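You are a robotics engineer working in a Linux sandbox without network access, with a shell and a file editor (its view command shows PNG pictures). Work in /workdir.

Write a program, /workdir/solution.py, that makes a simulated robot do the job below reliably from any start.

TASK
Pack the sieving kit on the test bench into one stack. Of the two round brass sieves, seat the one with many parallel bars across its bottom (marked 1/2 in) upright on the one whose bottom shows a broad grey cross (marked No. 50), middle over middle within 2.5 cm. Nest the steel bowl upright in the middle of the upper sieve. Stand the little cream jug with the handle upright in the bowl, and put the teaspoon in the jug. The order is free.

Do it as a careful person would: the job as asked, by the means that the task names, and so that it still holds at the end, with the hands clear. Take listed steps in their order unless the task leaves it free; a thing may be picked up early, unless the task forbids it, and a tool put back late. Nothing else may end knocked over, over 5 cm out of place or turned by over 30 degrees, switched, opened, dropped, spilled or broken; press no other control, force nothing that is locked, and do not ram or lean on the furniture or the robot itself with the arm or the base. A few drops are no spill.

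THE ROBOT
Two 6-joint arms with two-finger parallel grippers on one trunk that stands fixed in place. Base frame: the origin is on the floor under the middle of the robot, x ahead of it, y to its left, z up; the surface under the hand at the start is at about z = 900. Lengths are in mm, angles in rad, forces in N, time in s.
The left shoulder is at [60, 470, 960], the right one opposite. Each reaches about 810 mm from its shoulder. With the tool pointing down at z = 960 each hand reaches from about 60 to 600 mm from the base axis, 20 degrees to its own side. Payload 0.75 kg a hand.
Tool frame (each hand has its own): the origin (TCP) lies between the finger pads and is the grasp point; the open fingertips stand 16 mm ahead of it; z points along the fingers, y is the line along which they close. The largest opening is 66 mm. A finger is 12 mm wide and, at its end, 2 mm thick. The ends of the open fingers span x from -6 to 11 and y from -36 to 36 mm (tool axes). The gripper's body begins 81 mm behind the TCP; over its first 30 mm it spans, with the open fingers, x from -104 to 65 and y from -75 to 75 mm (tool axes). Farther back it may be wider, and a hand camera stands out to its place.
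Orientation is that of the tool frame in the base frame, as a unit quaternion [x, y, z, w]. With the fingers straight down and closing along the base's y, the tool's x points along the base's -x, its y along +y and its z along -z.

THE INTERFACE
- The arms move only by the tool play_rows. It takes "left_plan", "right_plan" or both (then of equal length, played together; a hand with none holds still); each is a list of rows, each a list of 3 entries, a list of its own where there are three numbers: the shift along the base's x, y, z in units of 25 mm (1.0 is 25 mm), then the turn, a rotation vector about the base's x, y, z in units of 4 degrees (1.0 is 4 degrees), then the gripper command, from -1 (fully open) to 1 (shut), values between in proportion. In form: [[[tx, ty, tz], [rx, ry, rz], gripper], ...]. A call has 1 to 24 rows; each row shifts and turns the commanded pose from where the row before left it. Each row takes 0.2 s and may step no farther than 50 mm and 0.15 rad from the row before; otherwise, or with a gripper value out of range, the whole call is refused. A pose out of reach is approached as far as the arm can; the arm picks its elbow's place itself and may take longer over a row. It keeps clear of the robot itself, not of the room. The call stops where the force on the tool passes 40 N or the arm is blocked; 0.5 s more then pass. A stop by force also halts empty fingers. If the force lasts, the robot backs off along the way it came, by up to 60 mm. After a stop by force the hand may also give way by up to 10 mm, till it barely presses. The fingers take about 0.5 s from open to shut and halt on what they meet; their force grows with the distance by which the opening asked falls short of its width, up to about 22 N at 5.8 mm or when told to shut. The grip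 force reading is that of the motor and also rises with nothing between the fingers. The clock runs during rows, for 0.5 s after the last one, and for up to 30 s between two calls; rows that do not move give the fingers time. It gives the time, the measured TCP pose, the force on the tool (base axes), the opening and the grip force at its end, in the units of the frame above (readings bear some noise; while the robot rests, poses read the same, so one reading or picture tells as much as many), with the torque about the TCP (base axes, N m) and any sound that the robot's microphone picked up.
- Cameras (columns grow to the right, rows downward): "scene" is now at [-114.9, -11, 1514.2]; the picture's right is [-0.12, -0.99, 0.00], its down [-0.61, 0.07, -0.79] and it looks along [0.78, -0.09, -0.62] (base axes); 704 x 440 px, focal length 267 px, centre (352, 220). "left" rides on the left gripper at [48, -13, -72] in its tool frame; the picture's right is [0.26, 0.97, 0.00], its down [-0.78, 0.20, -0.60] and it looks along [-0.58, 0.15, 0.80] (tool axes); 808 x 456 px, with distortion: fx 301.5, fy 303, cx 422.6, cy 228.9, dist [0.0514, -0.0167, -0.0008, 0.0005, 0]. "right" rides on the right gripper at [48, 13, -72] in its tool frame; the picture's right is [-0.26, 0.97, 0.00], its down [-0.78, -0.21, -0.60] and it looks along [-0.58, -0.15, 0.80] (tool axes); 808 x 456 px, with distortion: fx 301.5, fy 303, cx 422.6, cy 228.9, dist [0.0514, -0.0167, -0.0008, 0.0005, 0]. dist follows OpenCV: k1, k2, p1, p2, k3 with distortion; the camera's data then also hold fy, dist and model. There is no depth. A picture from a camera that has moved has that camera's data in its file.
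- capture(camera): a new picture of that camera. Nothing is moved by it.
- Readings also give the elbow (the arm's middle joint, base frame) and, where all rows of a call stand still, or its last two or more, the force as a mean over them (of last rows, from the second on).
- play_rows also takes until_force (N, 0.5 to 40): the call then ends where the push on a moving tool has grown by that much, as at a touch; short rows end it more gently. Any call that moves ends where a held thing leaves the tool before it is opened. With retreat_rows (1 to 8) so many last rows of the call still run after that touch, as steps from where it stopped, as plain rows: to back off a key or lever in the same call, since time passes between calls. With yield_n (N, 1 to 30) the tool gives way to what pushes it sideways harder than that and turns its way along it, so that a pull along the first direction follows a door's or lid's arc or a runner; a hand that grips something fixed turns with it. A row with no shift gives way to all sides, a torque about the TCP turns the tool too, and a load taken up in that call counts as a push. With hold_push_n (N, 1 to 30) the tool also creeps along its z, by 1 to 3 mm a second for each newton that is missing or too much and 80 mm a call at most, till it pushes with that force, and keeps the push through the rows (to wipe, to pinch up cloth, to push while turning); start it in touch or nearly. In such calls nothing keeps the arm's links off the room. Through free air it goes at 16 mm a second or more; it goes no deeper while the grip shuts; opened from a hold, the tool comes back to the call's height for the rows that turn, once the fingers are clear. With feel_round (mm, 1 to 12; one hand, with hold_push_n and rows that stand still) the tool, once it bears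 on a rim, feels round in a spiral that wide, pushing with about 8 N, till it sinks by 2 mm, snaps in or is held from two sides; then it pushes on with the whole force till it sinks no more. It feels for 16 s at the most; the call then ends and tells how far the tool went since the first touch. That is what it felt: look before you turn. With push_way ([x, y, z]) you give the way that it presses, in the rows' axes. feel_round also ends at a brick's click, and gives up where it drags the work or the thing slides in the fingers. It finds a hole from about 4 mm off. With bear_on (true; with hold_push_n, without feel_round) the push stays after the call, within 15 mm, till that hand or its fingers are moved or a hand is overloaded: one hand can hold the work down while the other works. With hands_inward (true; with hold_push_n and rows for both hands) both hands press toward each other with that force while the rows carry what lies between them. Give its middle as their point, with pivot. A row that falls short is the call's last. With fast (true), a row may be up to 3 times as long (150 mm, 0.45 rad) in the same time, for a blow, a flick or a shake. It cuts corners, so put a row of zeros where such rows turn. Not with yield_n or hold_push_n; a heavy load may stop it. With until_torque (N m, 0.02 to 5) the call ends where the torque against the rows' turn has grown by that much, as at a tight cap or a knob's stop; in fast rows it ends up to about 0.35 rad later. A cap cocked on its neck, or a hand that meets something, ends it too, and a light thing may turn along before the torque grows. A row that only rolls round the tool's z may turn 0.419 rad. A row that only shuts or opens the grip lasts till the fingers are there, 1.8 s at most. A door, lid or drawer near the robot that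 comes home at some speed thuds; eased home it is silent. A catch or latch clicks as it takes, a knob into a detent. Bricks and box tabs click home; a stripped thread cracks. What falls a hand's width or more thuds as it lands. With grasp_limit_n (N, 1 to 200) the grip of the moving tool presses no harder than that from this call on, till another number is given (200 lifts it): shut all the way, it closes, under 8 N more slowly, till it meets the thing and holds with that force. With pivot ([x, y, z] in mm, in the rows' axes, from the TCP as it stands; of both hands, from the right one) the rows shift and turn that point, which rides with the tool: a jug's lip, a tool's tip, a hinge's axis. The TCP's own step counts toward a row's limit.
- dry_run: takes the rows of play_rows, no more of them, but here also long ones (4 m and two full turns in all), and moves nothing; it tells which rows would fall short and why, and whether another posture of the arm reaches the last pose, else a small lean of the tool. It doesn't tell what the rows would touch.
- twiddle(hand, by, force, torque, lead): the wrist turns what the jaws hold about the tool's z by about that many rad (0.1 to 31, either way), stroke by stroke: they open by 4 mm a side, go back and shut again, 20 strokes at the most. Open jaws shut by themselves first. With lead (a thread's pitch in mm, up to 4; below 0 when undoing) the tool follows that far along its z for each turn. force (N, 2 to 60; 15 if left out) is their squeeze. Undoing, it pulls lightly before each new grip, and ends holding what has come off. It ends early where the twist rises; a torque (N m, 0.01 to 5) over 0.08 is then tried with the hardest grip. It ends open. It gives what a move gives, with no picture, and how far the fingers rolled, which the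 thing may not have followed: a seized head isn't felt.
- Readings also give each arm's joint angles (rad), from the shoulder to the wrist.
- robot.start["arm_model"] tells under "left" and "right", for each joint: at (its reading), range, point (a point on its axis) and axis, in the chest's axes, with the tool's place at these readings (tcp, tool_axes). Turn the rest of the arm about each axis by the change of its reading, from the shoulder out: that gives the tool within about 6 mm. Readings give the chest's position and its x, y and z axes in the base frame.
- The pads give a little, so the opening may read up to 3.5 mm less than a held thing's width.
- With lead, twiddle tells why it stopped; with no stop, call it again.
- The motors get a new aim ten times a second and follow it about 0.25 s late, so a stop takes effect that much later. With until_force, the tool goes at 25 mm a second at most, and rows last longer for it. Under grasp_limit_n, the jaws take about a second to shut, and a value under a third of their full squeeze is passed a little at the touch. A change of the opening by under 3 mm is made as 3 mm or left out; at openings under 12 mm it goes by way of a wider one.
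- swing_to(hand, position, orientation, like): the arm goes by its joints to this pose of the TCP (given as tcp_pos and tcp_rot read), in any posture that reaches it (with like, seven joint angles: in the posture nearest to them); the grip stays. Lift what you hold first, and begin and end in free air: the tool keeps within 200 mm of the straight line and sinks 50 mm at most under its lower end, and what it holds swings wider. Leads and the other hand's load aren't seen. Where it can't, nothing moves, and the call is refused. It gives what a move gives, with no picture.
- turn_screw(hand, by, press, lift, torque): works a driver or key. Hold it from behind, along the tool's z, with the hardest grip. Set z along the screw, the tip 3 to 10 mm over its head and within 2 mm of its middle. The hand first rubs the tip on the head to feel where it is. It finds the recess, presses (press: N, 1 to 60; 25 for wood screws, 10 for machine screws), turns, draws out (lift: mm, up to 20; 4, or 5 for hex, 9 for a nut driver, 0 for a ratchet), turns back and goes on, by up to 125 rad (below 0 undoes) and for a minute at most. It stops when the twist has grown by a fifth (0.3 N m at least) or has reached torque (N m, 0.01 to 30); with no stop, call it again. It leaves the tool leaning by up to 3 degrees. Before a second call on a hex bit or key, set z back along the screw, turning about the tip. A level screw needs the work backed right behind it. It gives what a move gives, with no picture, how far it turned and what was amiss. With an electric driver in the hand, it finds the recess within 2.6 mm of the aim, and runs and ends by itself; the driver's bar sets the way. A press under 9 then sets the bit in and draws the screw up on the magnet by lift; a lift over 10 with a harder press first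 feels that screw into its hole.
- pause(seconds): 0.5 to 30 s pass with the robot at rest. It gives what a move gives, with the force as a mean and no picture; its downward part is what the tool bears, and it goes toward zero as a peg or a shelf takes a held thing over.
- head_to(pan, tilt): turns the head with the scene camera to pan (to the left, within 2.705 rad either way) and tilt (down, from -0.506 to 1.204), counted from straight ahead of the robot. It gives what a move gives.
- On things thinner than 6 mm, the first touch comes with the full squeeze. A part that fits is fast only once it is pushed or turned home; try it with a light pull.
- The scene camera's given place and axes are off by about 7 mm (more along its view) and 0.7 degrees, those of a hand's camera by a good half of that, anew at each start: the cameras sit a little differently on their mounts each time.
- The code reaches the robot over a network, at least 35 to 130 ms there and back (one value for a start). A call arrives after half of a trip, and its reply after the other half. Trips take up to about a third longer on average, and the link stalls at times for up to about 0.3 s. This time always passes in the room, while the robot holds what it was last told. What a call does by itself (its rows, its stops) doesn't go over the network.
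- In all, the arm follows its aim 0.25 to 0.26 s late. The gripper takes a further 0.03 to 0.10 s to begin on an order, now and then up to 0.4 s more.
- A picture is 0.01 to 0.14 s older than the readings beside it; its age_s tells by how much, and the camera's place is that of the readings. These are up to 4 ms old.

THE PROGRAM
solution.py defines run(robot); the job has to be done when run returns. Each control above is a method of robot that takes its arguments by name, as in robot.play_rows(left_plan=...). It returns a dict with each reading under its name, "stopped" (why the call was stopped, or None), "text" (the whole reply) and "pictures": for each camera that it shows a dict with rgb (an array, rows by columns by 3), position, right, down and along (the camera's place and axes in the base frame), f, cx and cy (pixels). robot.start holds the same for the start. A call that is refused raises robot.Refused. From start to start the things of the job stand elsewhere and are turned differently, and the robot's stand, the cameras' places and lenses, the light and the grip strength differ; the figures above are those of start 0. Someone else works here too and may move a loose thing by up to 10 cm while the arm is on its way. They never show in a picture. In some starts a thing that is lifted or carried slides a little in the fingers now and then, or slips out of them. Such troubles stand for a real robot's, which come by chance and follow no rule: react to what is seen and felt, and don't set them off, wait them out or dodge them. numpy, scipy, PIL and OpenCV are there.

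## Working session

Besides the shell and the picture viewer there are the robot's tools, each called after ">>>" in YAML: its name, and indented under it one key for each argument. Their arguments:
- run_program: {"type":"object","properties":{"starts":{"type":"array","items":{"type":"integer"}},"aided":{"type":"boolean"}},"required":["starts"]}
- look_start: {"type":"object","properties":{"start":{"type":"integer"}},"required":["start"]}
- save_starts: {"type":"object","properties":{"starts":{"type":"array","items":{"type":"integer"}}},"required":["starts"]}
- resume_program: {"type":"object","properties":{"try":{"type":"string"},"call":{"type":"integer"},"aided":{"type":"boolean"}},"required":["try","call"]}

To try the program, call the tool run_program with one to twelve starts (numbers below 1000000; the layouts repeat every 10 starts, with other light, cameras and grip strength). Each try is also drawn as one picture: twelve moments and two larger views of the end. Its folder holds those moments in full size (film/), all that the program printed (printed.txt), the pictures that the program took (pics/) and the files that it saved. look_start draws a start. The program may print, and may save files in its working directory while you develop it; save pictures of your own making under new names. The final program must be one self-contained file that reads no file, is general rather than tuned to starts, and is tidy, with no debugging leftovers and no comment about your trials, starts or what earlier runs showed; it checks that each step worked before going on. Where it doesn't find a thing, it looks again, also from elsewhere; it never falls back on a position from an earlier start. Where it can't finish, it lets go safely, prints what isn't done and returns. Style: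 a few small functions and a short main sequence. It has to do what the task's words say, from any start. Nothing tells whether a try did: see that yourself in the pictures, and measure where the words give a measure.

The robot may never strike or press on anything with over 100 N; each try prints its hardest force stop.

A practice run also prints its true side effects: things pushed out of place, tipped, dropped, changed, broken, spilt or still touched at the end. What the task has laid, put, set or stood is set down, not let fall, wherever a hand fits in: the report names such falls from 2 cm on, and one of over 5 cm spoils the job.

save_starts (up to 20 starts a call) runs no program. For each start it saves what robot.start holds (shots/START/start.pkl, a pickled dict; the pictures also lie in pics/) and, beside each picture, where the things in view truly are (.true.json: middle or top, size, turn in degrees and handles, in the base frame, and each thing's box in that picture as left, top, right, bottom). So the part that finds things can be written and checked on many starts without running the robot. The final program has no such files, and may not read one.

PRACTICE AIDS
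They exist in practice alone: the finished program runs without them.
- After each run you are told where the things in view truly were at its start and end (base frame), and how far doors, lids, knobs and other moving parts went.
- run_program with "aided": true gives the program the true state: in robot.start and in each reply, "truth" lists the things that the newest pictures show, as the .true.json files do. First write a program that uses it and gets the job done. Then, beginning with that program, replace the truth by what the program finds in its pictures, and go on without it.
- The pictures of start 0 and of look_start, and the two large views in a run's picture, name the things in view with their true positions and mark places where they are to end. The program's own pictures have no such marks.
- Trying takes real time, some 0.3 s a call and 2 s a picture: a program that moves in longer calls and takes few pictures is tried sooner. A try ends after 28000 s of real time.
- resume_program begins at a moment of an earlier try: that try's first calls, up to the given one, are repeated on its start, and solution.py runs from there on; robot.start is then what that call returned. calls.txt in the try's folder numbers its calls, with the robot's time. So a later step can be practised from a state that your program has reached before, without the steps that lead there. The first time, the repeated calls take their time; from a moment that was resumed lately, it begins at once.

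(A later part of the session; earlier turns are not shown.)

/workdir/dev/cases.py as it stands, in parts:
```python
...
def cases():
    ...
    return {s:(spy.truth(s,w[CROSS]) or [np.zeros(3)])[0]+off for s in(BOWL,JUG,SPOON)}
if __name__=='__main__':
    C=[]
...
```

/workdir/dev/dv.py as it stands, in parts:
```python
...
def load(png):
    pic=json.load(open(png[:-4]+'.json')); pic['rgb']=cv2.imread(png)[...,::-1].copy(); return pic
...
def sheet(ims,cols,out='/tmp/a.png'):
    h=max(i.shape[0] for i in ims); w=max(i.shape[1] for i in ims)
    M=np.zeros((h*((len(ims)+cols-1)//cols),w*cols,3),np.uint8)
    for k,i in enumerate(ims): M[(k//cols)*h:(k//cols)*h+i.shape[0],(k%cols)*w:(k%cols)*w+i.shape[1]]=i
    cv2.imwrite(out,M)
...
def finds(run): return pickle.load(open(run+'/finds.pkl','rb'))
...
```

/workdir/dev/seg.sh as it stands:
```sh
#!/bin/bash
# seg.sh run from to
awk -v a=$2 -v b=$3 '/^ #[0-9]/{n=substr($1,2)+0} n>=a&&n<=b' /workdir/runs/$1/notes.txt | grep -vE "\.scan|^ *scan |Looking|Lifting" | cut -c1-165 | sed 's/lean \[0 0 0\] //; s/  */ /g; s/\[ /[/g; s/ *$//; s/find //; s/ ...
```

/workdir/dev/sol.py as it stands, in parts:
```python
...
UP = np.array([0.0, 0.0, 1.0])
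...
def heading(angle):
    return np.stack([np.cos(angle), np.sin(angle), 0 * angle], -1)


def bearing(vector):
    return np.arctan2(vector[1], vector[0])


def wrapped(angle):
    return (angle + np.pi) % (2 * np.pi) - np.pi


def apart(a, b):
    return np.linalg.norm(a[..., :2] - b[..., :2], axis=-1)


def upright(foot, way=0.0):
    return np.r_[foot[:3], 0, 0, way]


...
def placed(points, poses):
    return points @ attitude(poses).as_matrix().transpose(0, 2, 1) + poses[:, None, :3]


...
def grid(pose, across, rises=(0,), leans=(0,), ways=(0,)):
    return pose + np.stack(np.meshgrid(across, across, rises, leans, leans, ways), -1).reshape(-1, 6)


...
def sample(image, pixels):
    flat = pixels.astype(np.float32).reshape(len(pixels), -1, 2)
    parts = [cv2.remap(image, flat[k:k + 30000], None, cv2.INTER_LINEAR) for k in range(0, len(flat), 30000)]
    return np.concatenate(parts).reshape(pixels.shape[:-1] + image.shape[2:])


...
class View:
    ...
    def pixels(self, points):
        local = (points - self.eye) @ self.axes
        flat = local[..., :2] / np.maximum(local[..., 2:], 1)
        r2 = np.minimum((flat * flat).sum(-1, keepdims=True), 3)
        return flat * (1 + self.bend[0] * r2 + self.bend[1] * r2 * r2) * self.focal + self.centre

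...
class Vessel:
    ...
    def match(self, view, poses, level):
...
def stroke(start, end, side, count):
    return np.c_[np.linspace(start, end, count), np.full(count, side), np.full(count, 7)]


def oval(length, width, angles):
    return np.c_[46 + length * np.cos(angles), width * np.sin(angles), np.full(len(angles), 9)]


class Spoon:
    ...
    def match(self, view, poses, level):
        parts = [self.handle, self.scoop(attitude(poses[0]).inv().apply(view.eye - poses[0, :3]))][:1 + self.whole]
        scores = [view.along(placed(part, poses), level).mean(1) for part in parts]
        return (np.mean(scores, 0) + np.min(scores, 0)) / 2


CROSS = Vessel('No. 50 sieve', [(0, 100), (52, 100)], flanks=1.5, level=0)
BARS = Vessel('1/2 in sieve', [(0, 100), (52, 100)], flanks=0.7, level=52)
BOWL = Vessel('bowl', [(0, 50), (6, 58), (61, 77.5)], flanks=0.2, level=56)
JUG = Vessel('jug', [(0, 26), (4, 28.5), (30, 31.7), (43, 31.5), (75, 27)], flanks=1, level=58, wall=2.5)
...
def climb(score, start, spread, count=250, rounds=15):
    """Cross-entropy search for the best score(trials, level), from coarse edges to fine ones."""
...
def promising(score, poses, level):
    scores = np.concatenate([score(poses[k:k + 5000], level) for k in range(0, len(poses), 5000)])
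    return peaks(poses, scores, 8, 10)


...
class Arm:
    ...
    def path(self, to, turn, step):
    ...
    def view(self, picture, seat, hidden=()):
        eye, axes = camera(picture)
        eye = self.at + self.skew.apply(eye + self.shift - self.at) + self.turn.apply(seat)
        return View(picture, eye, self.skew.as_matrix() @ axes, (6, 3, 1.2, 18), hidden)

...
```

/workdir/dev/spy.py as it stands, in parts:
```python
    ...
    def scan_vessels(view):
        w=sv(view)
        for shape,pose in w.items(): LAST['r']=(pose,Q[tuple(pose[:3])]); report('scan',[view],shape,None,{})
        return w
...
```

View /tmp/a.png

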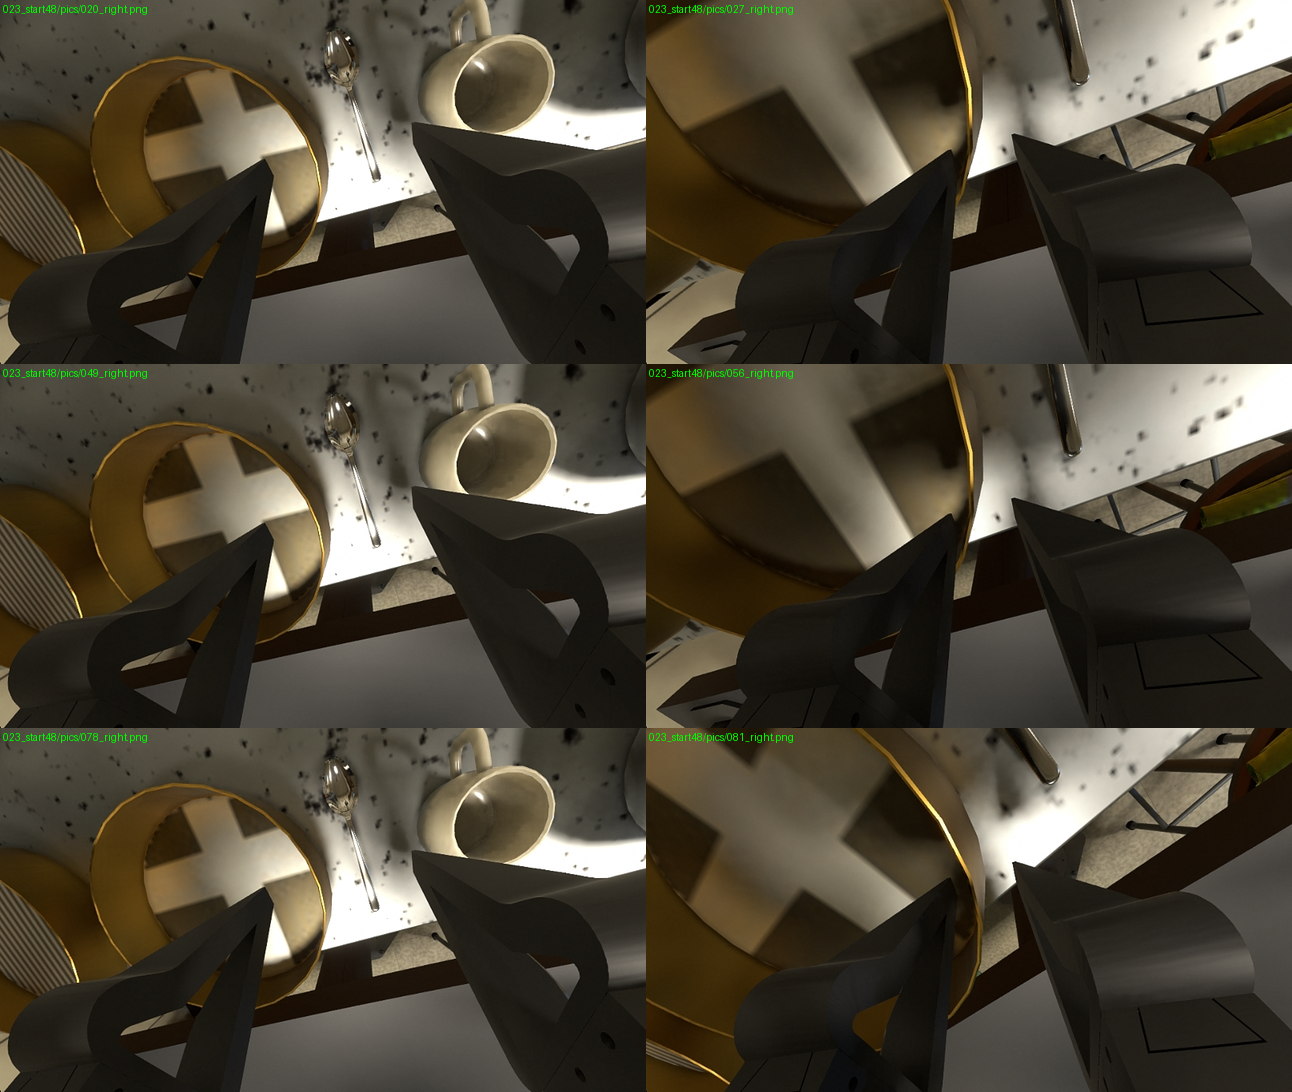

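View /tmp/b.png

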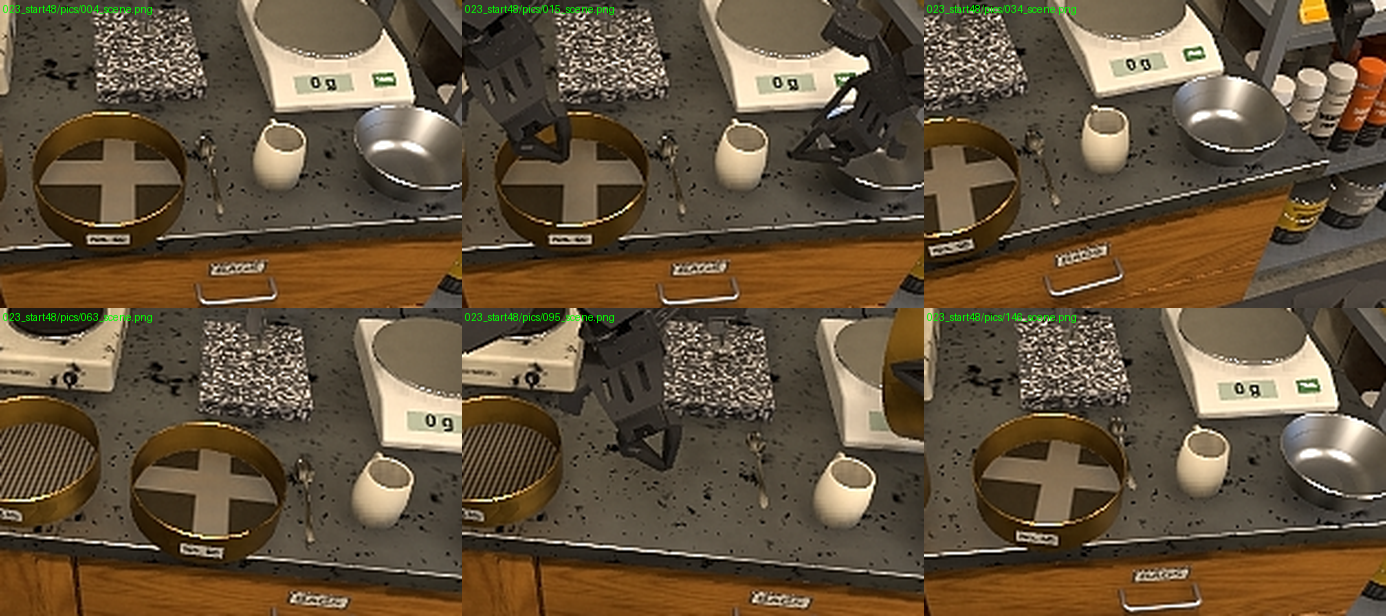

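```bash
cd /workdir; cat dev/dv.py; cat dev/regress.py; cat dev/t16.py; dev/seg.sh 024_start48 0 30 | grep -v "^ #"
```

```text
import sys; sys.path.insert(0,'/workdir/dev')
import numpy as np, cv2, json, pickle, glob, os
def load(png):
    pic=json.load(open(png[:-4]+'.json')); pic['rgb']=cv2.imread(png)[...,::-1].copy(); return pic
class Spy:
    """records the lines that a match draws"""
    def __init__(s,v): s.v=v; s.L=[]
    def __getattr__(s,k): return getattr(s.v,k)
    def along(s,lines,level): s.L.append(s.v.pixels(lines)); return s.v.along(lines,level)
def overlay(v,items,scale=2,box=None,text=''):
    im=cv2.resize(np.clip(v.rgb,0,255).astype(np.uint8)[...,::-1],None,fx=scale,fy=scale,interpolation=cv2.INTER_CUBIC)
    for k,(shape,pose) in enumerate(items):
        s=Spy(v); shape.match(s,np.array([pose],float),2)
        for L in s.L:
            for u,w in L.reshape(-1,2):
                if abs(u)<3000 and abs(w)<3000: cv2.circle(im,(int(round((u+.5)*scale-.5)),int(round((w+.5)*scale-.5))),1,[(0,255,0),(0,0,255),(255,255,0),(255,0,255),(0,255,255)][k%5],-1)
    if box is not None: im=im[int(box[1]*scale):int(box[3]*scale),int(box[0]*scale):int(box[2]*scale)].copy()
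    cv2.putText(im,text,(3,12),0,0.45,(0,255,0))
    return im
def sheet(ims,cols,out='/tmp/a.png'):
    h=max(i.shape[0] for i in ims); w=max(i.shape[1] for i in ims)
    M=np.zeros((h*((len(ims)+cols-1)//cols),w*cols,3),np.uint8)
    for k,i in enumerate(ims): M[(k//cols)*h:(k//cols)*h+i.shape[0],(k%cols)*w:(k%cols)*w+i.shape[1]]=i
    cv2.imwrite(out,M)
_M={}
def png(run,n):
    if run not in _M:
        L=pickle.load(open(run+'/log.pkl','rb')); ns=[i for i,c in enumerate(L) if c[0]=='capture']
        fs=sorted(f for f in glob.glob(run+'/pics/*.png') if not os.path.basename(f).startswith('000'))
        assert len(ns)==len(fs),(len(ns),len(fs)); _M[run]=dict(zip(ns,fs))
    return _M[run][n]
def view(run,d):
    import sol
    v=sol.View(load(png(run,d['n'])),d['eye'],d['axes'],(2,1.2,0.7,8) if d['cam']=='scene' else (6,3,1.2,18),d['hidden']); v.n=d['n']; v.cam=d['cam']; return v
def finds(run): return pickle.load(open(run+'/finds.pkl','rb'))
def around(v,items,point,size,scale,text=''):
    u=v.pixels(np.array(point[:3],float)); h,w=v.rgb.shape[:2]; x=int(np.clip(u[0]-size/2,0,w-size)); y=int(np.clip(u[1]-size/2,0,h-size))
    im=overlay(v,items,scale,(x,y,x+size,y+size))
    if getattr(v,'cam','scene')!='scene': im=im[::-1,::-1].copy()
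    cv2.putText(im,text,(3,12),0,0.45,(0,255,0)); return im
"""re-run all logged finds; print those that come out differently"""
import sys,numpy as np
sys.path.insert(0,'/workdir/dev'); import dv,sol
sh={s.name:s for s in(sol.CROSS,sol.BARS,sol.BOWL,sol.JUG)}
for d in sys.argv[1:]:
    for f in dv.finds(d):
        if f['kind']!='find' or f['shape'] not in sh or f['q']<0.2 or f['k']['reach']>100 or not f['truth']: continue
        V=[dv.view(d,v) for v in f['views']]; s=sh[f['shape']]; 
        p=sol.find(V,s,f['guess'],**dict(f['k'],least=-1)); t=f['truth'][0]
        if np.linalg.norm((p-f['pose'])[:3])>3 or np.abs(p-f['pose'])[3:5].max()>0.025:
            print(d[5:8]+d[-1],*[v.cam[0]+str(v.n) for v in V],s.name[:4],'err',(p[:3]-t).round(),np.degrees(p[3:5]).round(),[round(float(s.match(v,p[None],2)[0]),2) for v in V],'was',(f['pose'][:3]-t).round(),np.degrees(f['pose'][3:5]).round(),round(f['q'],2),f['truth'][1]['tilt'])
"""spoon pinches over runs"""
import sys,pickle,numpy as np,glob
from scipy.spatial.transform import Rotation as Rot
DOWN=Rot.from_quat([0,1,0,0])
for d in sorted(glob.glob('/workdir/runs/01[3-9]*')+glob.glob('/workdir/runs/0[2-9]*')) if len(sys.argv)==1 else sys.argv[1:]:
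    try: L=pickle.load(open(d+'/log.pkl','rb'))
    except Exception: continue
    for n,c in enumerate(L):
        if c[0]=='play_rows' and 'hold_push_n' in c[1]:
            h='left' if 'left_plan' in c[1] else 'right'
            if not 18<L[n-1][2].get(h+'_finger_gap',0)<30: continue
            P=lambda k:np.array(L[k][2][h+'_tcp_pos']); E=lambda k:np.degrees((Rot.from_quat(L[k][2][h+'_tcp_rot'])*DOWN.inv()).as_euler('ZXY')).round()
            T=[t for k in range(n) for t in (L[k][2].get('truth') or []) if 'spoon' in t['name']][-1:]
            m=min(n+3,len(L)-1); g=[round(L[k][2].get(h+'_finger_gap',-1),1) for k in range(n+1,m+1)]
            print(d[-10:],n,P(n).round(),'z',[round(float(P(k)[2])) for k in range(n-1,m)],'dxy',(P(n)-P(n-1))[:2].round(),(P(n+2)-P(n))[:2].round(),E(n),'gap',g,T and (T[0]['centre'],T[0]['tilt'],T[0]['yaw']))
== survey []
 scan_spoon [(409, -165, 0), (304, -515, 265), (454, 73, 340)]
== put_spoon [right, left]
 [s6] No. 50 sieve q0.75 [401 -25 900] d[0 0 0] ERR [6 0 0] true [395 -25 900] tilt 0 yaw -95.0
 [l7] No. 50 sieve q0.66 [388 -15 884] d[-13 10 -16] lean [1 3 0] ERR [-7 10 -16] true [395 -25 900] tilt 0 yaw -95.0
 shift [1. -8. 6.] skew [-0.6 -2.9 0. ]
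 [s9] jug q0.75 [406 -254 900] d[0 0 0] ERR [7 -4 1] true [398 -250 900] tilt 0 yaw 0.0
 [l10] jug q0.64 [409 -257 896] d[4 -3 -4] ERR [11 -7 -3] true [398 -250 900] tilt 0 yaw 0.0
 shift [-3. -5. 10.] skew [-0.4 -2.9 -0. ]
 [s13] jug q0.76 [406 -254 900] d[0 0 0] ERR [7 -4 1] true [398 -250 900] tilt 0 yaw 0.0
 [r14] jug q0.66 [390 -256 894] d[-15 -2 -6] lean [-3 0 0] ERR [-8 -6 -6] true [398 -250 900] tilt 0 yaw 0.0
 shift [16. -3. 3.] skew [2.7 0.4 0. ]
 [r17] teaspoon q0.34 [430 -175 898] d[21 -10 -2] lean [0 0 7] ERR [20 -10 -2] true [410 -165 907] tilt 0 yaw 0.0
 [r21] teaspoon q0.71 [428 -175 900] d[-1 0 0] lean [0 0 2] ERR [18 -10 0] true [410 -165 907] tilt 0 yaw 0.0
```

```bash
cd /workdir; cat > dev/t24.py <<'E'
import sys,glob,numpy as np
sys.path.insert(0,'/workdir/dev'); import dv,sol
ims=[]
for d in sorted(glob.glob('runs/01[5-9]*')+glob.glob('runs/02*')):
    try: F=dv.finds(d)
    except Exception: continue
    for i,f in enumerate(F):
        if f['kind']=='find' and f['shape']=='teaspoon' and f['k']['reach']>100:
            t=f['truth']; g=F[i+1] if i+1<len(F) else None
            print(d[5:8],d[14:],f['views'][0]['n'],'q%.2f'%f['q'],'d',(f['pose']-f['guess'])[:3].round(),'err',(f['pose'][:2]-t[0][:2]).round(),'yaw',round(np.degrees(sol.wrapped(f['pose'][5]-np.radians(t[1]['yaw'])))),t[1]['yaw'],'next',g and g['shape']=='teaspoon' and (round(g['q'],2),(g['pose']-g['guess'])[:2].round(),round(np.degrees((g['pose']-g['guess'])[5]))))
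E
python3 dev/t24.py | sed 's/np.float64//; s/array//; s/  */ /g'
```

```text
015 0 11 q0.43 d [-0. -7. -6.] err [ 2. -1.] yaw -3 0.0 next ((0.7), ([-3., -1.]), 1)
016 0 11 q0.46 d [-12. -7. -4.] err [ 1. -2.] yaw -3 0.0 next ((0.67), ([-2., -1.]), 1)
016 1 11 q0.51 d [ -7. -16. -3.] err [ 2. -7.] yaw 1 0.0 next ((0.64), ([0., 5.]), 2)
016 3 11 q0.58 d [ 1. -4. 2.] err [14. -7.] yaw 0 -2.0 next ((0.67), ([-6., 6.]), 2)
017 2 11 q0.51 d [-18. -16. -1.] err [ 1. -6.] yaw -5 0.0 next ((0.51), ([ 3., -3.]), 1)
017 7 11 q0.54 d [-26. -6. -3.] err [-8. 6.] yaw -6 0.0 next ((0.55), ([ 1., -15.]), -1)
017 7 39 q0.64 d [-21. -3. -0.] err [-3. 6.] yaw -7 9.0 next ((0.47), ([ 1., -16.]), -3)
017 7 65 q0.34 d [12. 94. 5.] err [ -80. -235.] yaw -104 17.0 next False
017 7 76 q0.32 d [ 7. 97. 4.] err [ -81. -232.] yaw -104 17.0 next False
017 7 89 q0.54 d [-24. -6. -2.] err [-8. 4.] yaw -7 17.0 next ((0.41), ([ 0., -8.]), 5)
017 7 116 q0.32 d [ 7. 94. 4.] err [ -82. -235.] yaw -107 20.0 next False
017 8 10 q0.37 d [-21. 41. -3.] err [-36. 40.] yaw -7 0.0 next False
017 8 21 q0.37 d [-15. 37. -4.] err [-31. 40.] yaw -5 0.0 next False
017 8 37 q0.36 d [-15. 53. 1.] err [-34. 46.] yaw -9 0.0 next False
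017 8 48 q0.38 d [-7. 45. 2.] err [-26. 45.] yaw -6 0.0 next False
017 8 59 q0.38 d [-13. 41. -2.] err [-29. 44.] yaw -5 0.0 next False
017 8 75 q0.35 d [-22. 59. -1.] err [-41. 52.] yaw -11 0.0 next False
017 9 11 q0.40 d [ -5. -15. -1.] err [ 3. -5.] yaw 2 0.0 next ((0.6), ([-2., 5.]), 1)
018 4 17 q0.40 d [-2. 3. -2.] err [-3. 14.] yaw -1 180.0 next ((0.75), ([-1., 3.]), 1)
018 4 50 q0.32 d [-41. -21. -2.] err [-202. -227.] yaw -91 178.0 next ((0.39), ([-7., 2.]), 0)
018 4 80 q0.48 d [-2. 5. -3.] err [-5. 16.] yaw -2 178.0 next ((0.67), ([0., 3.]), 0)
018 4 115 q0.42 d [-6. 2. -3.] err [-5. 14.] yaw 0 178.0 next ((0.75), ([-4., 2.]), 1)
018 5 17 q0.48 d [2. 7. 1.] err [-6. 16.] yaw -2 171.0 next ((0.67), ([0., 4.]), 0)
018 6 31 q0.54 d [11. 11. 1.] err [ 2. 15.] yaw -3 1.0 next ((0.76), ([-2., -3.]), -1)
018 7 17 q0.42 d [ 2. -5. 5.] err [24. 8.] yaw -6 0.0 next ((0.63), ([-2., -4.]), -1)
018 8 17 q0.32 d [ 13. -12. -0.] err [ -2. -12.] yaw 8 0.0 next ((0.68), ([-4., 2.]), -4)
020 40 18 q0.36 d [13. -2. -3.] err [9. 1.] yaw -2 0.0 next ((0.73), ([-3., 0.]), 0)
020 41 18 q0.41 d [11. -3. -3.] err [14. 3.] yaw 2 0.0 next ((0.74), ([-0., 1.]), 0)
020 42 18 q0.44 d [10. -6. -4.] err [22. -6.] yaw -6 0.0 next ((0.75), ([-8., 0.]), 2)
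020 43 18 q0.42 d [27. 1. -3.] err [16. 2.] yaw -1 -2.0 next ((0.72), ([-8., 0.]), 2)
020 7 18 q0.45 d [-2. -1. -1.] err [28. 9.] yaw -8 0.0 next ((0.7), ([-5., -4.]), 0)
024 44 17 q0.38 d [-2. -6. -5.] err [22. 2.] yaw -1 180.0 next ((0.71), ([-4., 6.]), 0)
024 44 48 q0.37 d [ 5. -6. -4.] err [21. 4.] yaw 0 -180.0 next ((0.78), ([-3., 6.]), 0)
024 48 17 q0.34 d [ 21. -10. -2.] err [ 20. -10.] yaw 7 0.0 next ((0.71), ([-1., 0.]), -5)
```

View /workdir/runs/024_start48/v017r.jpg

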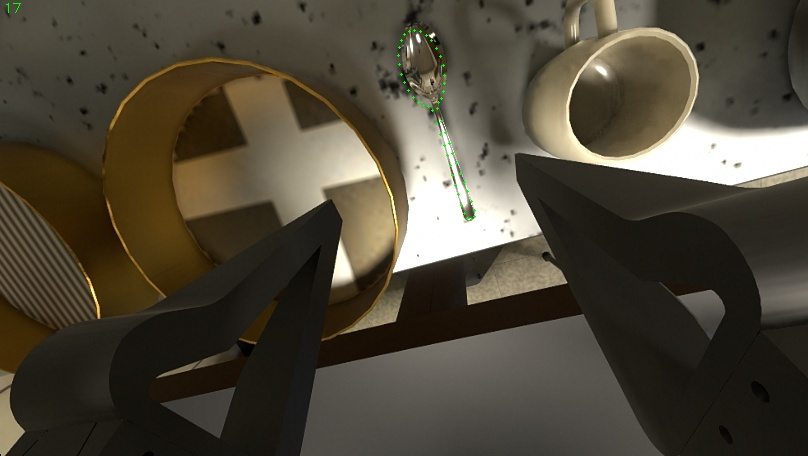

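```bash
cd /workdir; cat > dev/t25.py <<'E'
import sys,glob,pickle,numpy as np,cv2
sys.path.insert(0,'/workdir/dev'); import dv,sol
C=[]
for d in sorted(glob.glob('runs/01[5-9]*')+glob.glob('runs/02*')):
    try: F=dv.finds(d)
    except Exception: continue
    for i,f in enumerate(F):
        if f['kind']=='find' and f['shape']=='teaspoon' and f['k']['reach']>100 and np.linalg.norm(f['pose'][:2]-f['truth'][0][:2])<100:
            g=F[i+1] if i+1<len(F) and F[i+1]['shape']=='teaspoon' else None
            C.append((d,f,g))
if __name__=='__main__':
    ims=[]
    for d,f,g in C:
        if d[5:8]=='017' and d[-1]=='8' and f['views'][0]['n']>21: continue
        v=dv.view(d,f['views'][0]); im=cv2.resize(v.rgb[:330,200:640,::-1],None,fx=.55,fy=.55,interpolation=cv2.INTER_AREA)
        cv2.putText(im,d[5:8]+d[13:]+' %.2f'%f['q'],(3,12),0,0.45,(0,255,0)); ims.append(im)
    dv.sheet(ims[:25],5)
E
python3 dev/t25.py
```

```text
(no output)
```

View /tmp/a.png

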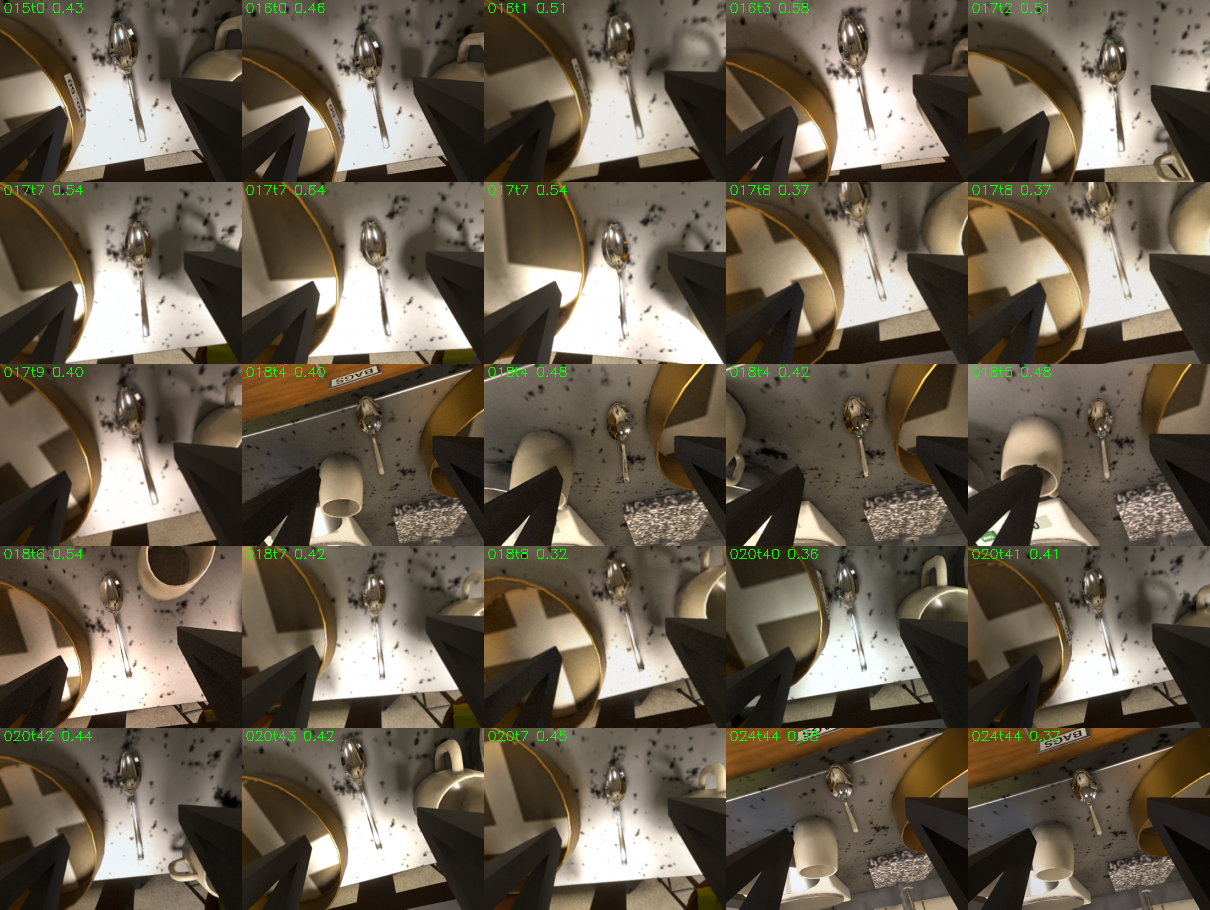

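```bash
cd /workdir; cat > dev/t26.py <<'E'
import sys,numpy as np,cv2
sys.path.insert(0,'/workdir/dev'); import dv,sol
from t25 import C
S=sol
around=np.r_[S.stroke(-66,10,12,8),S.stroke(-66,10,-12,8)]
ring=S.oval(35,24,np.linspace(-2.2,2.2,8))
def extra(view,poses,kind):
    if kind=='none': return 0
    t=S.sample(view.tone,view.pixels(S.placed(np.r_[around,ring],poses)))
    chroma=np.abs(t[...,0]-t[...,2]).mean(1)
    side=np.abs(t[:,:8]-t[:,8:16]).mean((1,2))
    return {'chroma':chroma,'side':side,'both':chroma+side}[kind]
part=int(sys.argv[1])
for d,f,g in C[part::2]:
    v=dv.view(d,f['views'][0]); guess=f['guess']
    true=f['pose'] if not(d[5:8]=='017' and d[-1]=='8') else None
    if true is None: continue
    out=[]
    for kind in('none','chroma','both'):
        def score(poses,level):
            doubt=np.square((poses-guess)[:,:5]/[15,15,4,.01,.01])
            return S.SPOON.match(v,poses,level)-0.005*doubt[:,2:].sum(1)-extra(v,poses,kind)
        poses=S.grid(guess,np.arange(-108,109,4),[0],[0],np.radians(np.arange(-16,17,4)))
        sp=[5,5,4,.01,.01,.04]
        qt=S.climb(score,true,[2,2,2,.01,.01,.02])[1]
        far=poses[np.abs((poses-true)[:,:3]@S.heading(true[5]+np.pi/2))>15]
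        fits=[S.climb(score,s,sp) for s in S.promising(score,far,0)]
        fits=[x for x in fits if abs((x[0]-true)[:3]@S.heading(true[5]+np.pi/2))>12]
        p,q=max(fits,key=lambda x:x[1]); out.append('%s %.2f/%.2f %s'%(kind,qt,q,(p-true)[:2].round().astype(int)))
    print(d[5:8]+d[13:],*out,flush=True)
E
export OMP_NUM_THREADS=1; (python3 dev/t26.py 0 > /tmp/o0 & python3 dev/t26.py 1 > /tmp/o1; wait); cat /tmp/o0 /tmp/o1 | sort | sed 's/  */ /g'
```

```text
015t0 none 0.37/0.34 [-31 86] chroma 0.34/0.23 [-30 87] both 0.32/0.05 [-29 39]
016t0 none 0.45/0.39 [-54 71] chroma 0.41/0.28 [-47 69] both 0.37/0.01 [140 -92]
016t1 none 0.50/0.38 [11 46] chroma 0.45/0.23 [-9 61] both 0.39/0.03 [-24 29]
016t3 none 0.57/0.36 [-68 62] chroma 0.55/0.26 [-61 60] both 0.54/0.05 [-42 -17]
017t2 none 0.50/0.39 [-41 66] chroma 0.47/0.27 [-40 66] both 0.43/0.01 [139 -54]
017t7 none 0.54/0.31 [21 42] chroma 0.51/0.23 [21 41] both 0.48/0.05 [-3 42]
017t7 none 0.54/0.33 [15 69] chroma 0.51/0.24 [ 8 69] both 0.37/0.04 [-27 43]
017t7 none 0.63/0.30 [19 49] chroma 0.60/0.23 [20 49] both 0.55/0.04 [-5 46]
017t9 none 0.39/0.33 [-8 69] chroma 0.34/0.21 [-8 68] both 0.27/0.04 [-27 26]
018t4 none 0.39/0.22 [ 4 55] chroma 0.31/0.10 [ 43 -31] both 0.29/-0.03 [-120 63]
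018t4 none 0.42/0.34 [-17 46] chroma 0.33/0.21 [-17 46] both 0.15/0.02 [-80 -99]
018t4 none 0.48/0.33 [-22 45] chroma 0.39/0.20 [-20 46] both 0.31/-0.02 [-133 -40]
018t5 none 0.41/0.36 [ 69 -110] chroma 0.45/0.27 [ 70 -110] both 0.34/0.01 [ 1 19]
018t6 none 0.53/0.36 [-52 72] chroma 0.46/0.24 [-52 72] both 0.38/0.07 [-8 15]
018t7 none 0.43/0.26 [56 66] chroma 0.40/0.15 [-16 63] both 0.38/0.03 [-69 -25]
018t8 none 0.32/0.35 [-33 46] chroma 0.22/0.24 [-33 46] both 0.14/0.00 [123 -95]
020t40 none 0.36/0.24 [14 42] chroma 0.34/0.18 [24 36] both 0.31/0.03 [-26 31]
020t41 none 0.42/0.24 [10 59] chroma 0.37/0.11 [ 8 -15] both 0.33/0.02 [123 -84]
020t42 none 0.41/0.36 [-40 69] chroma 0.39/0.24 [-40 68] both 0.36/0.01 [102 -83]
020t43 none 0.45/0.37 [-51 61] chroma 0.39/0.28 [-50 61] both 0.34/0.03 [-50 23]
020t7 none 0.41/0.31 [ 0 70] chroma 0.41/0.17 [-2 67] both 0.41/0.01 [131 -73]
024t44 none 0.36/0.25 [ 2 48] chroma 0.28/0.08 [ 2 -77] both 0.27/0.00 [ 1 -49]
024t44 none 0.38/0.24 [-2 55] chroma 0.30/0.07 [ 36 -32] both 0.28/0.02 [ -3 -31]
024t48 none 0.34/0.37 [-26 50] chroma 0.27/0.27 [-33 50] both 0.21/0.01 [128 -92]
```

```bash
cd /workdir; python3 - <<'E'
s=open('dev/t26.py').read()
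s=s.replace("    return {'chroma':chroma,'side':side,'both':chroma+side}[kind]","    c=t[...,0]-t[...,2]; sc=np.abs(c[:,:8]-c[:,8:16]).mean(1)\n    return {'side':side,'sc':2*sc,'mix':side/2+2*sc+chroma/2}[kind]").replace("('none','chroma','both')","('side','sc','mix')")
open('dev/t26.py','w').write(s)
E
export OMP_NUM_THREADS=1; (python3 dev/t26.py 0 > /tmp/o0 & python3 dev/t26.py 1 > /tmp/o1; wait); cat /tmp/o0 /tmp/o1 | sort | sed 's/\[[^]]*\]//g; s/  */ /g'
```

```text
015t0 side 0.34/0.08 sc 0.35/0.12 mix 0.31/0.05 
016t0 side 0.38/0.08 sc 0.42/0.08 mix 0.37/0.05 
016t1 side 0.44/0.07 sc 0.43/0.08 mix 0.39/0.05 
016t3 side 0.56/0.09 sc 0.57/0.07 mix 0.55/0.01 
017t2 side 0.46/0.08 sc 0.40/0.21 mix 0.38/0.02 
017t7 side 0.41/0.14 sc 0.47/0.12 mix 0.38/0.05 
017t7 side 0.51/0.18 sc 0.51/0.17 mix 0.47/0.07 
017t7 side 0.58/0.19 sc 0.57/0.23 mix 0.53/0.06 
017t9 side 0.32/0.08 sc 0.33/0.15 mix 0.28/0.05 
018t4 side 0.29/0.20 sc 0.40/0.15 mix 0.22/-0.00 
018t4 side 0.37/0.05 sc 0.38/0.10 mix 0.32/0.00 
018t4 side 0.41/0.21 sc 0.47/0.09 mix 0.37/0.02 
018t5 side 0.43/0.09 sc 0.39/0.33 mix 0.36/0.05 
018t6 side 0.49/0.13 sc 0.51/0.09 mix 0.44/0.03 
018t7 side 0.41/0.20 sc 0.41/0.13 mix 0.39/0.01 
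018t8 side 0.21/0.04 sc 0.29/0.16 mix 0.19/0.00 
020t40 side 0.33/0.06 sc 0.34/0.11 mix 0.32/0.05 
020t41 side 0.37/0.04 sc 0.35/0.16 mix 0.31/0.02 
020t42 side 0.40/0.04 sc 0.38/0.17 mix 0.36/0.02 
020t43 side 0.38/0.14 sc 0.40/0.18 mix 0.36/0.05 
020t7 side 0.44/0.19 sc 0.44/0.13 mix 0.42/0.02 
024t44 side 0.34/0.13 sc 0.36/0.16 mix 0.30/0.06 
024t44 side 0.37/0.10 sc 0.37/0.13 mix 0.33/0.05 
024t48 side 0.25/0.10 sc 0.31/0.16 mix 0.25/0.01 
```

```bash
cd /workdir; cat dev/cases.py dev/t21.py; cat > dev/t27.py <<'E'
import sys,glob,pickle,numpy as np
sys.path.insert(0,'/workdir/dev'); import dv,sol
from scipy.spatial.transform import Rotation as Rot
rows=[]
for d in sorted(glob.glob('runs/01[7-9]*')+glob.glob('runs/02*')):
    try: F=dv.finds(d); L=pickle.load(open(d+'/log.pkl','rb'))
    except Exception: continue
    for i,f in enumerate(F):
        if f['kind']=='find' and f['k']['reach']>100 and len(f['views'])==1 and f['views'][0]['cam']=='scene':
            n=f['views'][0]['n']; kw=L[n-1][1]; h='left' if 'left_plan' in kw else 'right'; r=L[n-1][2]
            if h+'_tcp_pos' not in r: continue
            at=np.array(r[h+'_tcp_pos']); wrist=at-Rot.from_quat(r[h+'_tcp_rot']).apply([0,0,200]); el=np.array(r[h+'_elbow'])
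            links=np.r_[np.linspace(at,wrist,9)[2:],np.linspace(wrist,el,9)]
            eye=f['views'][0]['eye']; ray=f['guess'][:3]+[0,0,40]-eye; ray/=np.linalg.norm(ray)
            rows.append((f['shape'][:4],np.linalg.norm(np.cross(links-eye,ray),axis=1).min(),f['q'],d[5:8]+d[13:]))
for s in sorted({r[0] for r in rows}):
    R=sorted(r for r in rows if r[0]==s); print(s,len(R),[(int(r[1]),round(float(r[2]),2)) for r in R[:14]])
E
python3 dev/t27.py
```

```text
"""collects head surveys (saved starts + logged) with truth into one cache"""
import sys,pickle,glob,json,numpy as np,os
sys.path.insert(0,'/workdir/dev'); import dv,sol,spy
from sol import *
class R: pass
spy.R=R
def cases():
    for d in sorted(glob.glob('/workdir/shots/*'),key=lambda d:int(d.split('/')[-1])):
        if int(d.split('/')[-1])%10 in(0,3,4): continue
        T=json.load(open(d+'/pics/000_scene.true.json')); T=T['things'] if isinstance(T,dict) else T
        yield 'S'+d.split('/')[-1],d+'/pics/000_scene.png',T
    for d in sorted(glob.glob('/workdir/runs/01[5-9]*')+glob.glob('/workdir/runs/0[2-9]*')):
        try: L=pickle.load(open(d+'/log.pkl','rb'))
        except Exception: continue
        last=None
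        for n in range(1,len(L)):
            if L[n-1][0]=='head_to' and L[n][0]=='capture' and L[n][2].get('truth'):
                T=L[n][2]['truth']; key=(L[n-1][1]['pan'],[round(t['centre'][2]/20) for t in T if t['name'] in('test sieve','weighing bowl','creamer jug')])
                if key!=last: yield d.split('/')[-1].replace('_start','.')+'#%d'%n,dv.png(d,n),T
                last=key
def view(png): pic=dv.load(png); return View(pic,*camera(pic),(2,1.2,0.7,8))
def truths(T,w):
    """true feet in the head's frame"""
    R.truth=T; off=w[CROSS][:3]-spy.truth(CROSS,w[CROSS])[0]; off[2]=0
    return {s:(spy.truth(s,w[CROSS]) or [np.zeros(3)])[0]+off for s in(BOWL,JUG,SPOON)}
if __name__=='__main__':
    C=[]
    for tag,png,T in cases():
        v=view(png); w={s:f[0] for s,f in zip((CROSS,BARS),scan_sieves(v))}; C.append((tag,png,T,w[CROSS],w[BARS]))
    pickle.dump(C,open('/workdir/dev/cases.pkl','wb')); print(len(C))
"""scan_vessels and scan_spoon over all cached surveys"""
import sys; sys.path.insert(0,'/workdir/dev')
from cases import *
pk=sol.peaks; S={}
def peaks(p,s,n,d):
    r=pk(p,s,n,d); S['q']=[float(s[(p==x).all(1)][0]) for x in r]; return r
sol.peaks=peaks
seen={}; ok=[]
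for tag,png,T,c,b in pickle.load(open('/workdir/dev/cases.pkl','rb'))[int(sys.argv[1])::2]:
    v=view(png); w=scan_vessels(v); t=truths(T,w)
    for s in(BOWL,JUG):
        if t[s][2] and np.linalg.norm(w[s][:3]-t[s])>22: print(tag,s.name,'BAD',w[s][:3].round(),t[s].round())
    if 0<t[SPOON][2]<930:
        c=scan_spoon(v,w); d=[round(float(apart(p,t[SPOON]))) for p in c]; q=S['q']
        if d[0]>25 or q[0]-q[1]<0.3: print(tag,'spoon',d,np.round(q,2),[tuple(p[:2].astype(int).tolist()) for p in c])
        ok.append(q[0]-q[1] if d[0]<25 else -1)
print(len(ok),np.median(ok))
1/2  49 [(159, 0.71), (162, 0.78), (163, 0.72), (163, 0.66), (164, 0.72), (164, 0.66), (166, 0.71), (167, 0.73), (167, 0.66), (167, 0.74), (168, 0.52), (168, 0.73), (168, 0.72), (168, 0.71)]
No.  47 [(209, 0.71), (214, 0.73), (214, 0.55), (215, 0.72), (220, 0.72), (220, 0.74), (220, 0.74), (220, 0.7), (222, 0.74), (222, 0.76), (225, 0.75), (226, 0.68), (229, 0.76), (229, 0.75)]
bowl 63 [(166, 0.65), (166, 0.62), (174, 0.69), (174, 0.61), (191, 0.48), (198, 0.6), (218, 0.51), (221, 0.7), (224, 0.59), (224, 0.62), (224, 0.55), (229, 0.76), (230, 0.45), (230, 0.41)]
jug 90 [(19, 0.15), (56, 0.21), (57, 0.27), (71, 0.19), (71, 0.19), (72, 0.18), (73, 0.14), (73, 0.16), (77, 0.15), (78, 0.16), (78, 0.17), (79, 0.17), (83, 0.45), (84, 0.52)]
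```

```bash
cd /workdir; cat >> dev/t27.py <<'E'
print([(int(r[1]),round(float(r[2]),2),r[3]) for r in sorted(rows) if r[0]=='jug'][:30])
E
python3 dev/t27.py | tail -1
cat > dev/t28.py <<'E'
import sys; sys.path.insert(0,'/workdir/dev')
from cases import *
def hw(view,jug):
    body = np.median(sample(view.rgb, view.pixels(jug[:3] + 45 * UP + 10 * heading(np.arange(7.0)))), 0)
    change = np.log((view.rgb + 8.0) / (body + 8))
    cream = np.exp(-(np.minimum(change.mean(2), 0) / 0.45) ** 2 - ((change[..., 0] - change[..., 2]) / 0.15) ** 2)
    loop = np.array([(38, 0, 60), (45, 0, 60), (51, 0, 55), (54, 0, 46), (54, 0, 36), (53, 0, 26), (46, 0, 20)])
    poses = grid(upright(jug), [0], ways=np.radians(np.arange(0, 360, 5)))
    seen = sample(cream, view.pixels(placed(loop, poses)))
    so = (seen - np.maximum(np.roll(seen, 4, 0), np.roll(seen, -4, 0))).clip(0).mean(1)
    return poses[so.argmax(), 5],so.max()
sc=sol.scan; Q={}
def scan(v,s,p):
    r=sc(v,s,p); Q[tuple(r[0][:3])]=r[1]; return r
sol.scan=scan
out=[]
for tag,png,T,c,b in pickle.load(open('/workdir/dev/cases.pkl','rb'))[int(sys.argv[1])::2]:
    v=view(png); w=scan_vessels(v); j=[t for t in T if 'jug' in t['name']]
    if not j: continue
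    a,q=hw(v,w[JUG]); out.append((tag,j[0]['yaw'],round(np.degrees(wrapped(a-np.radians(j[0]['yaw'])))),round(float(q),2),w[JUG][2],[round(float(Q[tuple(w[s][:3])]),2) for s in(CROSS,BARS,BOWL,JUG)],round(np.degrees(bearing(w[JUG][:3]-v.eye)))))
pickle.dump(out,open('/tmp/h%s.pkl'%sys.argv[1],'wb'))
E
export OMP_NUM_THREADS=1; python3 dev/cases.py; (python3 dev/t28.py 0 & python3 dev/t28.py 1; wait); python3 - <<'E'
import pickle,numpy as np
O=pickle.load(open('/tmp/h0.pkl','rb'))+pickle.load(open('/tmp/h1.pkl','rb'))
B=[o for o in O if o[4]<905]
print(len(B),'bad',[(o[0],o[1],o[2],o[3]) for o in B if abs(o[2])>20])
for y in sorted({round(o[1]/20)*20 for o in B}): print(y,sorted(o[3] for o in B if round(o[1]/20)*20==y and abs(o[2])<=20)[::4])
Q=np.array([o[5] for o in O]); print(np.sort(Q,0)[:6].T)
E
```

```text
[(19, 0.15, '024t44'), (56, 0.21, '022t42'), (57, 0.27, '024t48'), (71, 0.19, '022t42'), (71, 0.19, '022t42'), (72, 0.18, '022t42'), (73, 0.14, '022t42'), (73, 0.16, '022t42'), (77, 0.15, '022t42'), (78, 0.16, '022t42'), (78, 0.17, '022t42'), (79, 0.17, '022t42'), (83, 0.45, '024t44'), (84, 0.52, '018t4'), (88, 0.21, '020t42'), (88, 0.53, '018t7'), (88, 0.74, '018t6'), (89, 0.2, '020t42'), (89, 0.55, '020t7'), (90, 0.19, '020t42'), (91, 0.2, '020t42'), (91, 0.57, '018t4'), (93, 0.21, '020t42'), (94, 0.74, '020t43'), (101, 0.75, '020t40'), (101, 0.73, '018t8'), (103, 0.76, '020t41'), (103, 0.75, '018t5'), (104, 0.7, '020t42'), (111, 0.31, '020t42')]
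123 bad [('S7', 4.0, -54, 0.36), ('S32', 98.0, -153, 0.35), ('016.1#82', 3.0, -58, 0.26), ('016.3#131', -1.0, -54, 0.35), ('017.2#4', 98.0, -153, 0.28), ('017.7#31', 4.0, -54, 0.38), ('017.7#70', 4.0, -54, 0.37), ('017.7#110', 4.0, -54, 0.38), ('017.7#131', 4.0, -59, 0.39), ('017.7#152', 4.0, -54, 0.35), ('017.7#172', 4.0, -54, 0.38), ('017.7#220', 4.0, -54, 0.37), ('017.9#111', 0.0, -50, 0.32), ('018.4#4', 0.0, -45, 0.29), ('018.7#90', 4.0, -54, 0.38), ('018.7#198', 4.0, -54, 0.42), ('019.104#6', 0.0, -45, 0.38), ('019.114#6', 0.0, -50, 0.32), ('S2', 98.0, -88, 0.29), ('S15', 0.0, -55, 0.42), ('S22', 98.0, -153, 0.37), ('S35', 0.0, -55, 0.34), ('S37', 4.0, -54, 0.27), ('016.0#347', 0.0, -55, 0.3), ('016.1#113', 3.0, -58, 0.28), ('017.7#4', 4.0, -54, 0.35), ('017.7#81', 4.0, -54, 0.39), ('017.7#121', 4.0, -54, 0.34), ('017.7#272', 4.0, -54, 0.36), ('017.9#80', 0.0, -50, 0.34), ('018.7#4', 4.0, -54, 0.37), ('018.7#144', 4.0, -54, 0.38)]
0 [0.22, 0.24, 0.25, 0.26, 0.28, 0.29, 0.29, 0.29, 0.3, 0.3, 0.31, 0.31, 0.33, 0.34, 0.34, 0.35, 0.36, 0.36, 0.37, 0.39, 0.41, 0.43]
20 [0.57]
100 [0.36]
[[0.36 0.4  0.41 0.43 0.43 0.43]
 [0.49 0.51 0.55 0.55 0.55 0.57]
 [0.36 0.38 0.39 0.4  0.4  0.4 ]
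 [0.45 0.49 0.49 0.54 0.55 0.55]]Traceback (most recent call last):
  File "/workdir/dev/cases.py", line 28, in <module>
    for tag,png,T in cases():
                     ~~~~~^^
  File "/workdir/dev/cases.py", line 19, in cases
    if key!=last: yield d.split('/')[-1].replace('_start','.')+'#%d'%n,dv.png(d,n),T
                                                                       ~~~~~~^^^^^
  File "/workdir/dev/dv.py", line 30, in png
    assert len(ns)==len(fs),(len(ns),len(fs)); _M[run]=dict(zip(ns,fs))
           ^^^^^^^^^^^^^^^^
AssertionError: (75, 78)
```

```bash
cd /workdir; sed -i 's/^    for d in sorted(glob.glob(.\/workdir\/runs\/01\[5-9\]\*.)+glob.glob(.\/workdir\/runs\/0\[2-9\]\*.)):/&\n        if d.split("\/")[-1][:3] in("021","022"): continue/' dev/cases.py; export OMP_NUM_THREADS=1; python3 dev/cases.py
cat > dev/t28.py <<'E'
import sys; sys.path.insert(0,'/workdir/dev')
from cases import *
out=[]
for tag,png,T,c,b in pickle.load(open('/workdir/dev/cases.pkl','rb'))[int(sys.argv[1])::2]:
    j=[t for t in T if 'jug' in t['name']]
    if not j or not 930<j[0]['centre'][2]<940: continue
    v=view(png); w=scan_vessels(v); out.append((tag,png,w[JUG],j[0]['yaw']))
pickle.dump(out,open('/tmp/h%s.pkl'%sys.argv[1],'wb'))
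E
(python3 dev/t28.py 0 & python3 dev/t28.py 1; wait)
cat > dev/t29.py <<'E'
import sys; sys.path.insert(0,'/workdir/dev')
from cases import *
O=pickle.load(open('/tmp/h0.pkl','rb'))+pickle.load(open('/tmp/h1.pkl','rb'))
def hw(view,jug,m,c,dark):
    body = np.median(sample(view.rgb, view.pixels(jug[:3] + 45 * UP + 10 * heading(np.arange(7.0)))), 0)
    change = np.log((view.rgb + 8.0) / (body + 8))
    cream = np.exp(-(np.minimum(change.mean(2), 0) / dark) ** 2 - ((change[..., 0] - change[..., 2]) / 0.15) ** 2)
    loop = np.array([(38, 0, 60), (45, 0, 60), (51, 0, 55), (54, 0, 46), (54, 0, 36), (53, 0, 26), (46, 0, 20)])
    poses = grid(upright(jug), [0], ways=np.radians(np.arange(0, 360, 5)))
    points=placed(loop, poses)
    seen = sample(cream, view.pixels(points))
    ray=view.eye-points
    clear=np.min([apart(points+ray*(z-points[...,2:]+jug[2])/ray[...,2:],jug)-r for z,r in zip(JUG.z,JUG.r)],0)>m
    so = (((seen - np.maximum(np.roll(seen, 4, 0), np.roll(seen, -4, 0))).clip(0)-c)*clear).mean(1)
    return poses[so.argmax(), 5],so.max()
V=[view(o[1]) for o in O]
for m,c,dark in itertools.product((2,4),(0.05,0.15),(0.45,0.7)):
    R=[(o[0],o[3],round(np.degrees(wrapped(hw(v,o[2],m,c,dark)[0]-np.radians(o[3]))))) for o,v in zip(O,V)]
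    print(m,c,dark,len(R),np.percentile([abs(r[2]) for r in R],[50,90]),[r for r in R if abs(r[2])>25][:8],sum(abs(r[2])>25 for r in R))
E
python3 dev/t29.py
```

```text
182
2 0.05 0.45 150 [ 2.  26.4] [('S7', 4.0, -49), ('016.0#328', 0.0, -30), ('018.6#18', 4.0, -69), ('018.6#101', 4.0, -64), ('019.104#6', 0.0, -60), ('019.114#6', 0.0, -60), ('024.44#86', 3.0, -103), ('016.0#387', 0.0, -30)] 16
2 0.05 0.7 150 [ 2.  21.5] [('S7', 4.0, -49), ('016.0#328', 0.0, -30), ('018.4#4', 0.0, -60), ('018.4#67', 1.0, -51), ('018.6#101', 4.0, -64), ('019.104#6', 0.0, -60), ('019.114#6', 0.0, -65), ('024.44#86', 3.0, -53)] 15
2 0.15 0.45 150 [1.  5.1] [('S7', 4.0, -49), ('016.0#328', 0.0, -30), ('016.0#272', 0.0, -30), ('016.0#387', 0.0, -30)] 4
2 0.15 0.7 150 [1. 5.] [('S7', 4.0, -49), ('016.0#328', 0.0, -30), ('S19', 0.0, 160), ('016.0#387', 0.0, -30), ('019.114#4', 0.0, -60)] 5
4 0.05 0.45 150 [ 3. 60.] [('016.3#4', 0.0, -100), ('018.4#67', 1.0, -51), ('018.6#18', 4.0, -74), ('018.6#101', 4.0, -69), ('019.104#6', 0.0, -60), ('019.113#6', 0.0, -100), ('019.114#6', 0.0, -60), ('024.44#4', 0.0, -105)] 20
4 0.05 0.7 150 [ 4.  55.5] [('015.0#4', 0.0, -45), ('016.0#83', 0.0, -50), ('016.0#407', 0.0, -45), ('016.3#4', 0.0, -60), ('018.4#4', 0.0, -60), ('018.4#67', 1.0, -51), ('018.6#18', 4.0, -79), ('018.6#101', 4.0, -69)] 27
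4 0.15 0.45 150 [1. 4.] [] 0
4 0.15 0.7 150 [2. 5.] [('018.4#67', 1.0, -51), ('016.3#98', 0.0, -50), ('019.114#4', 0.0, -60)] 3
```

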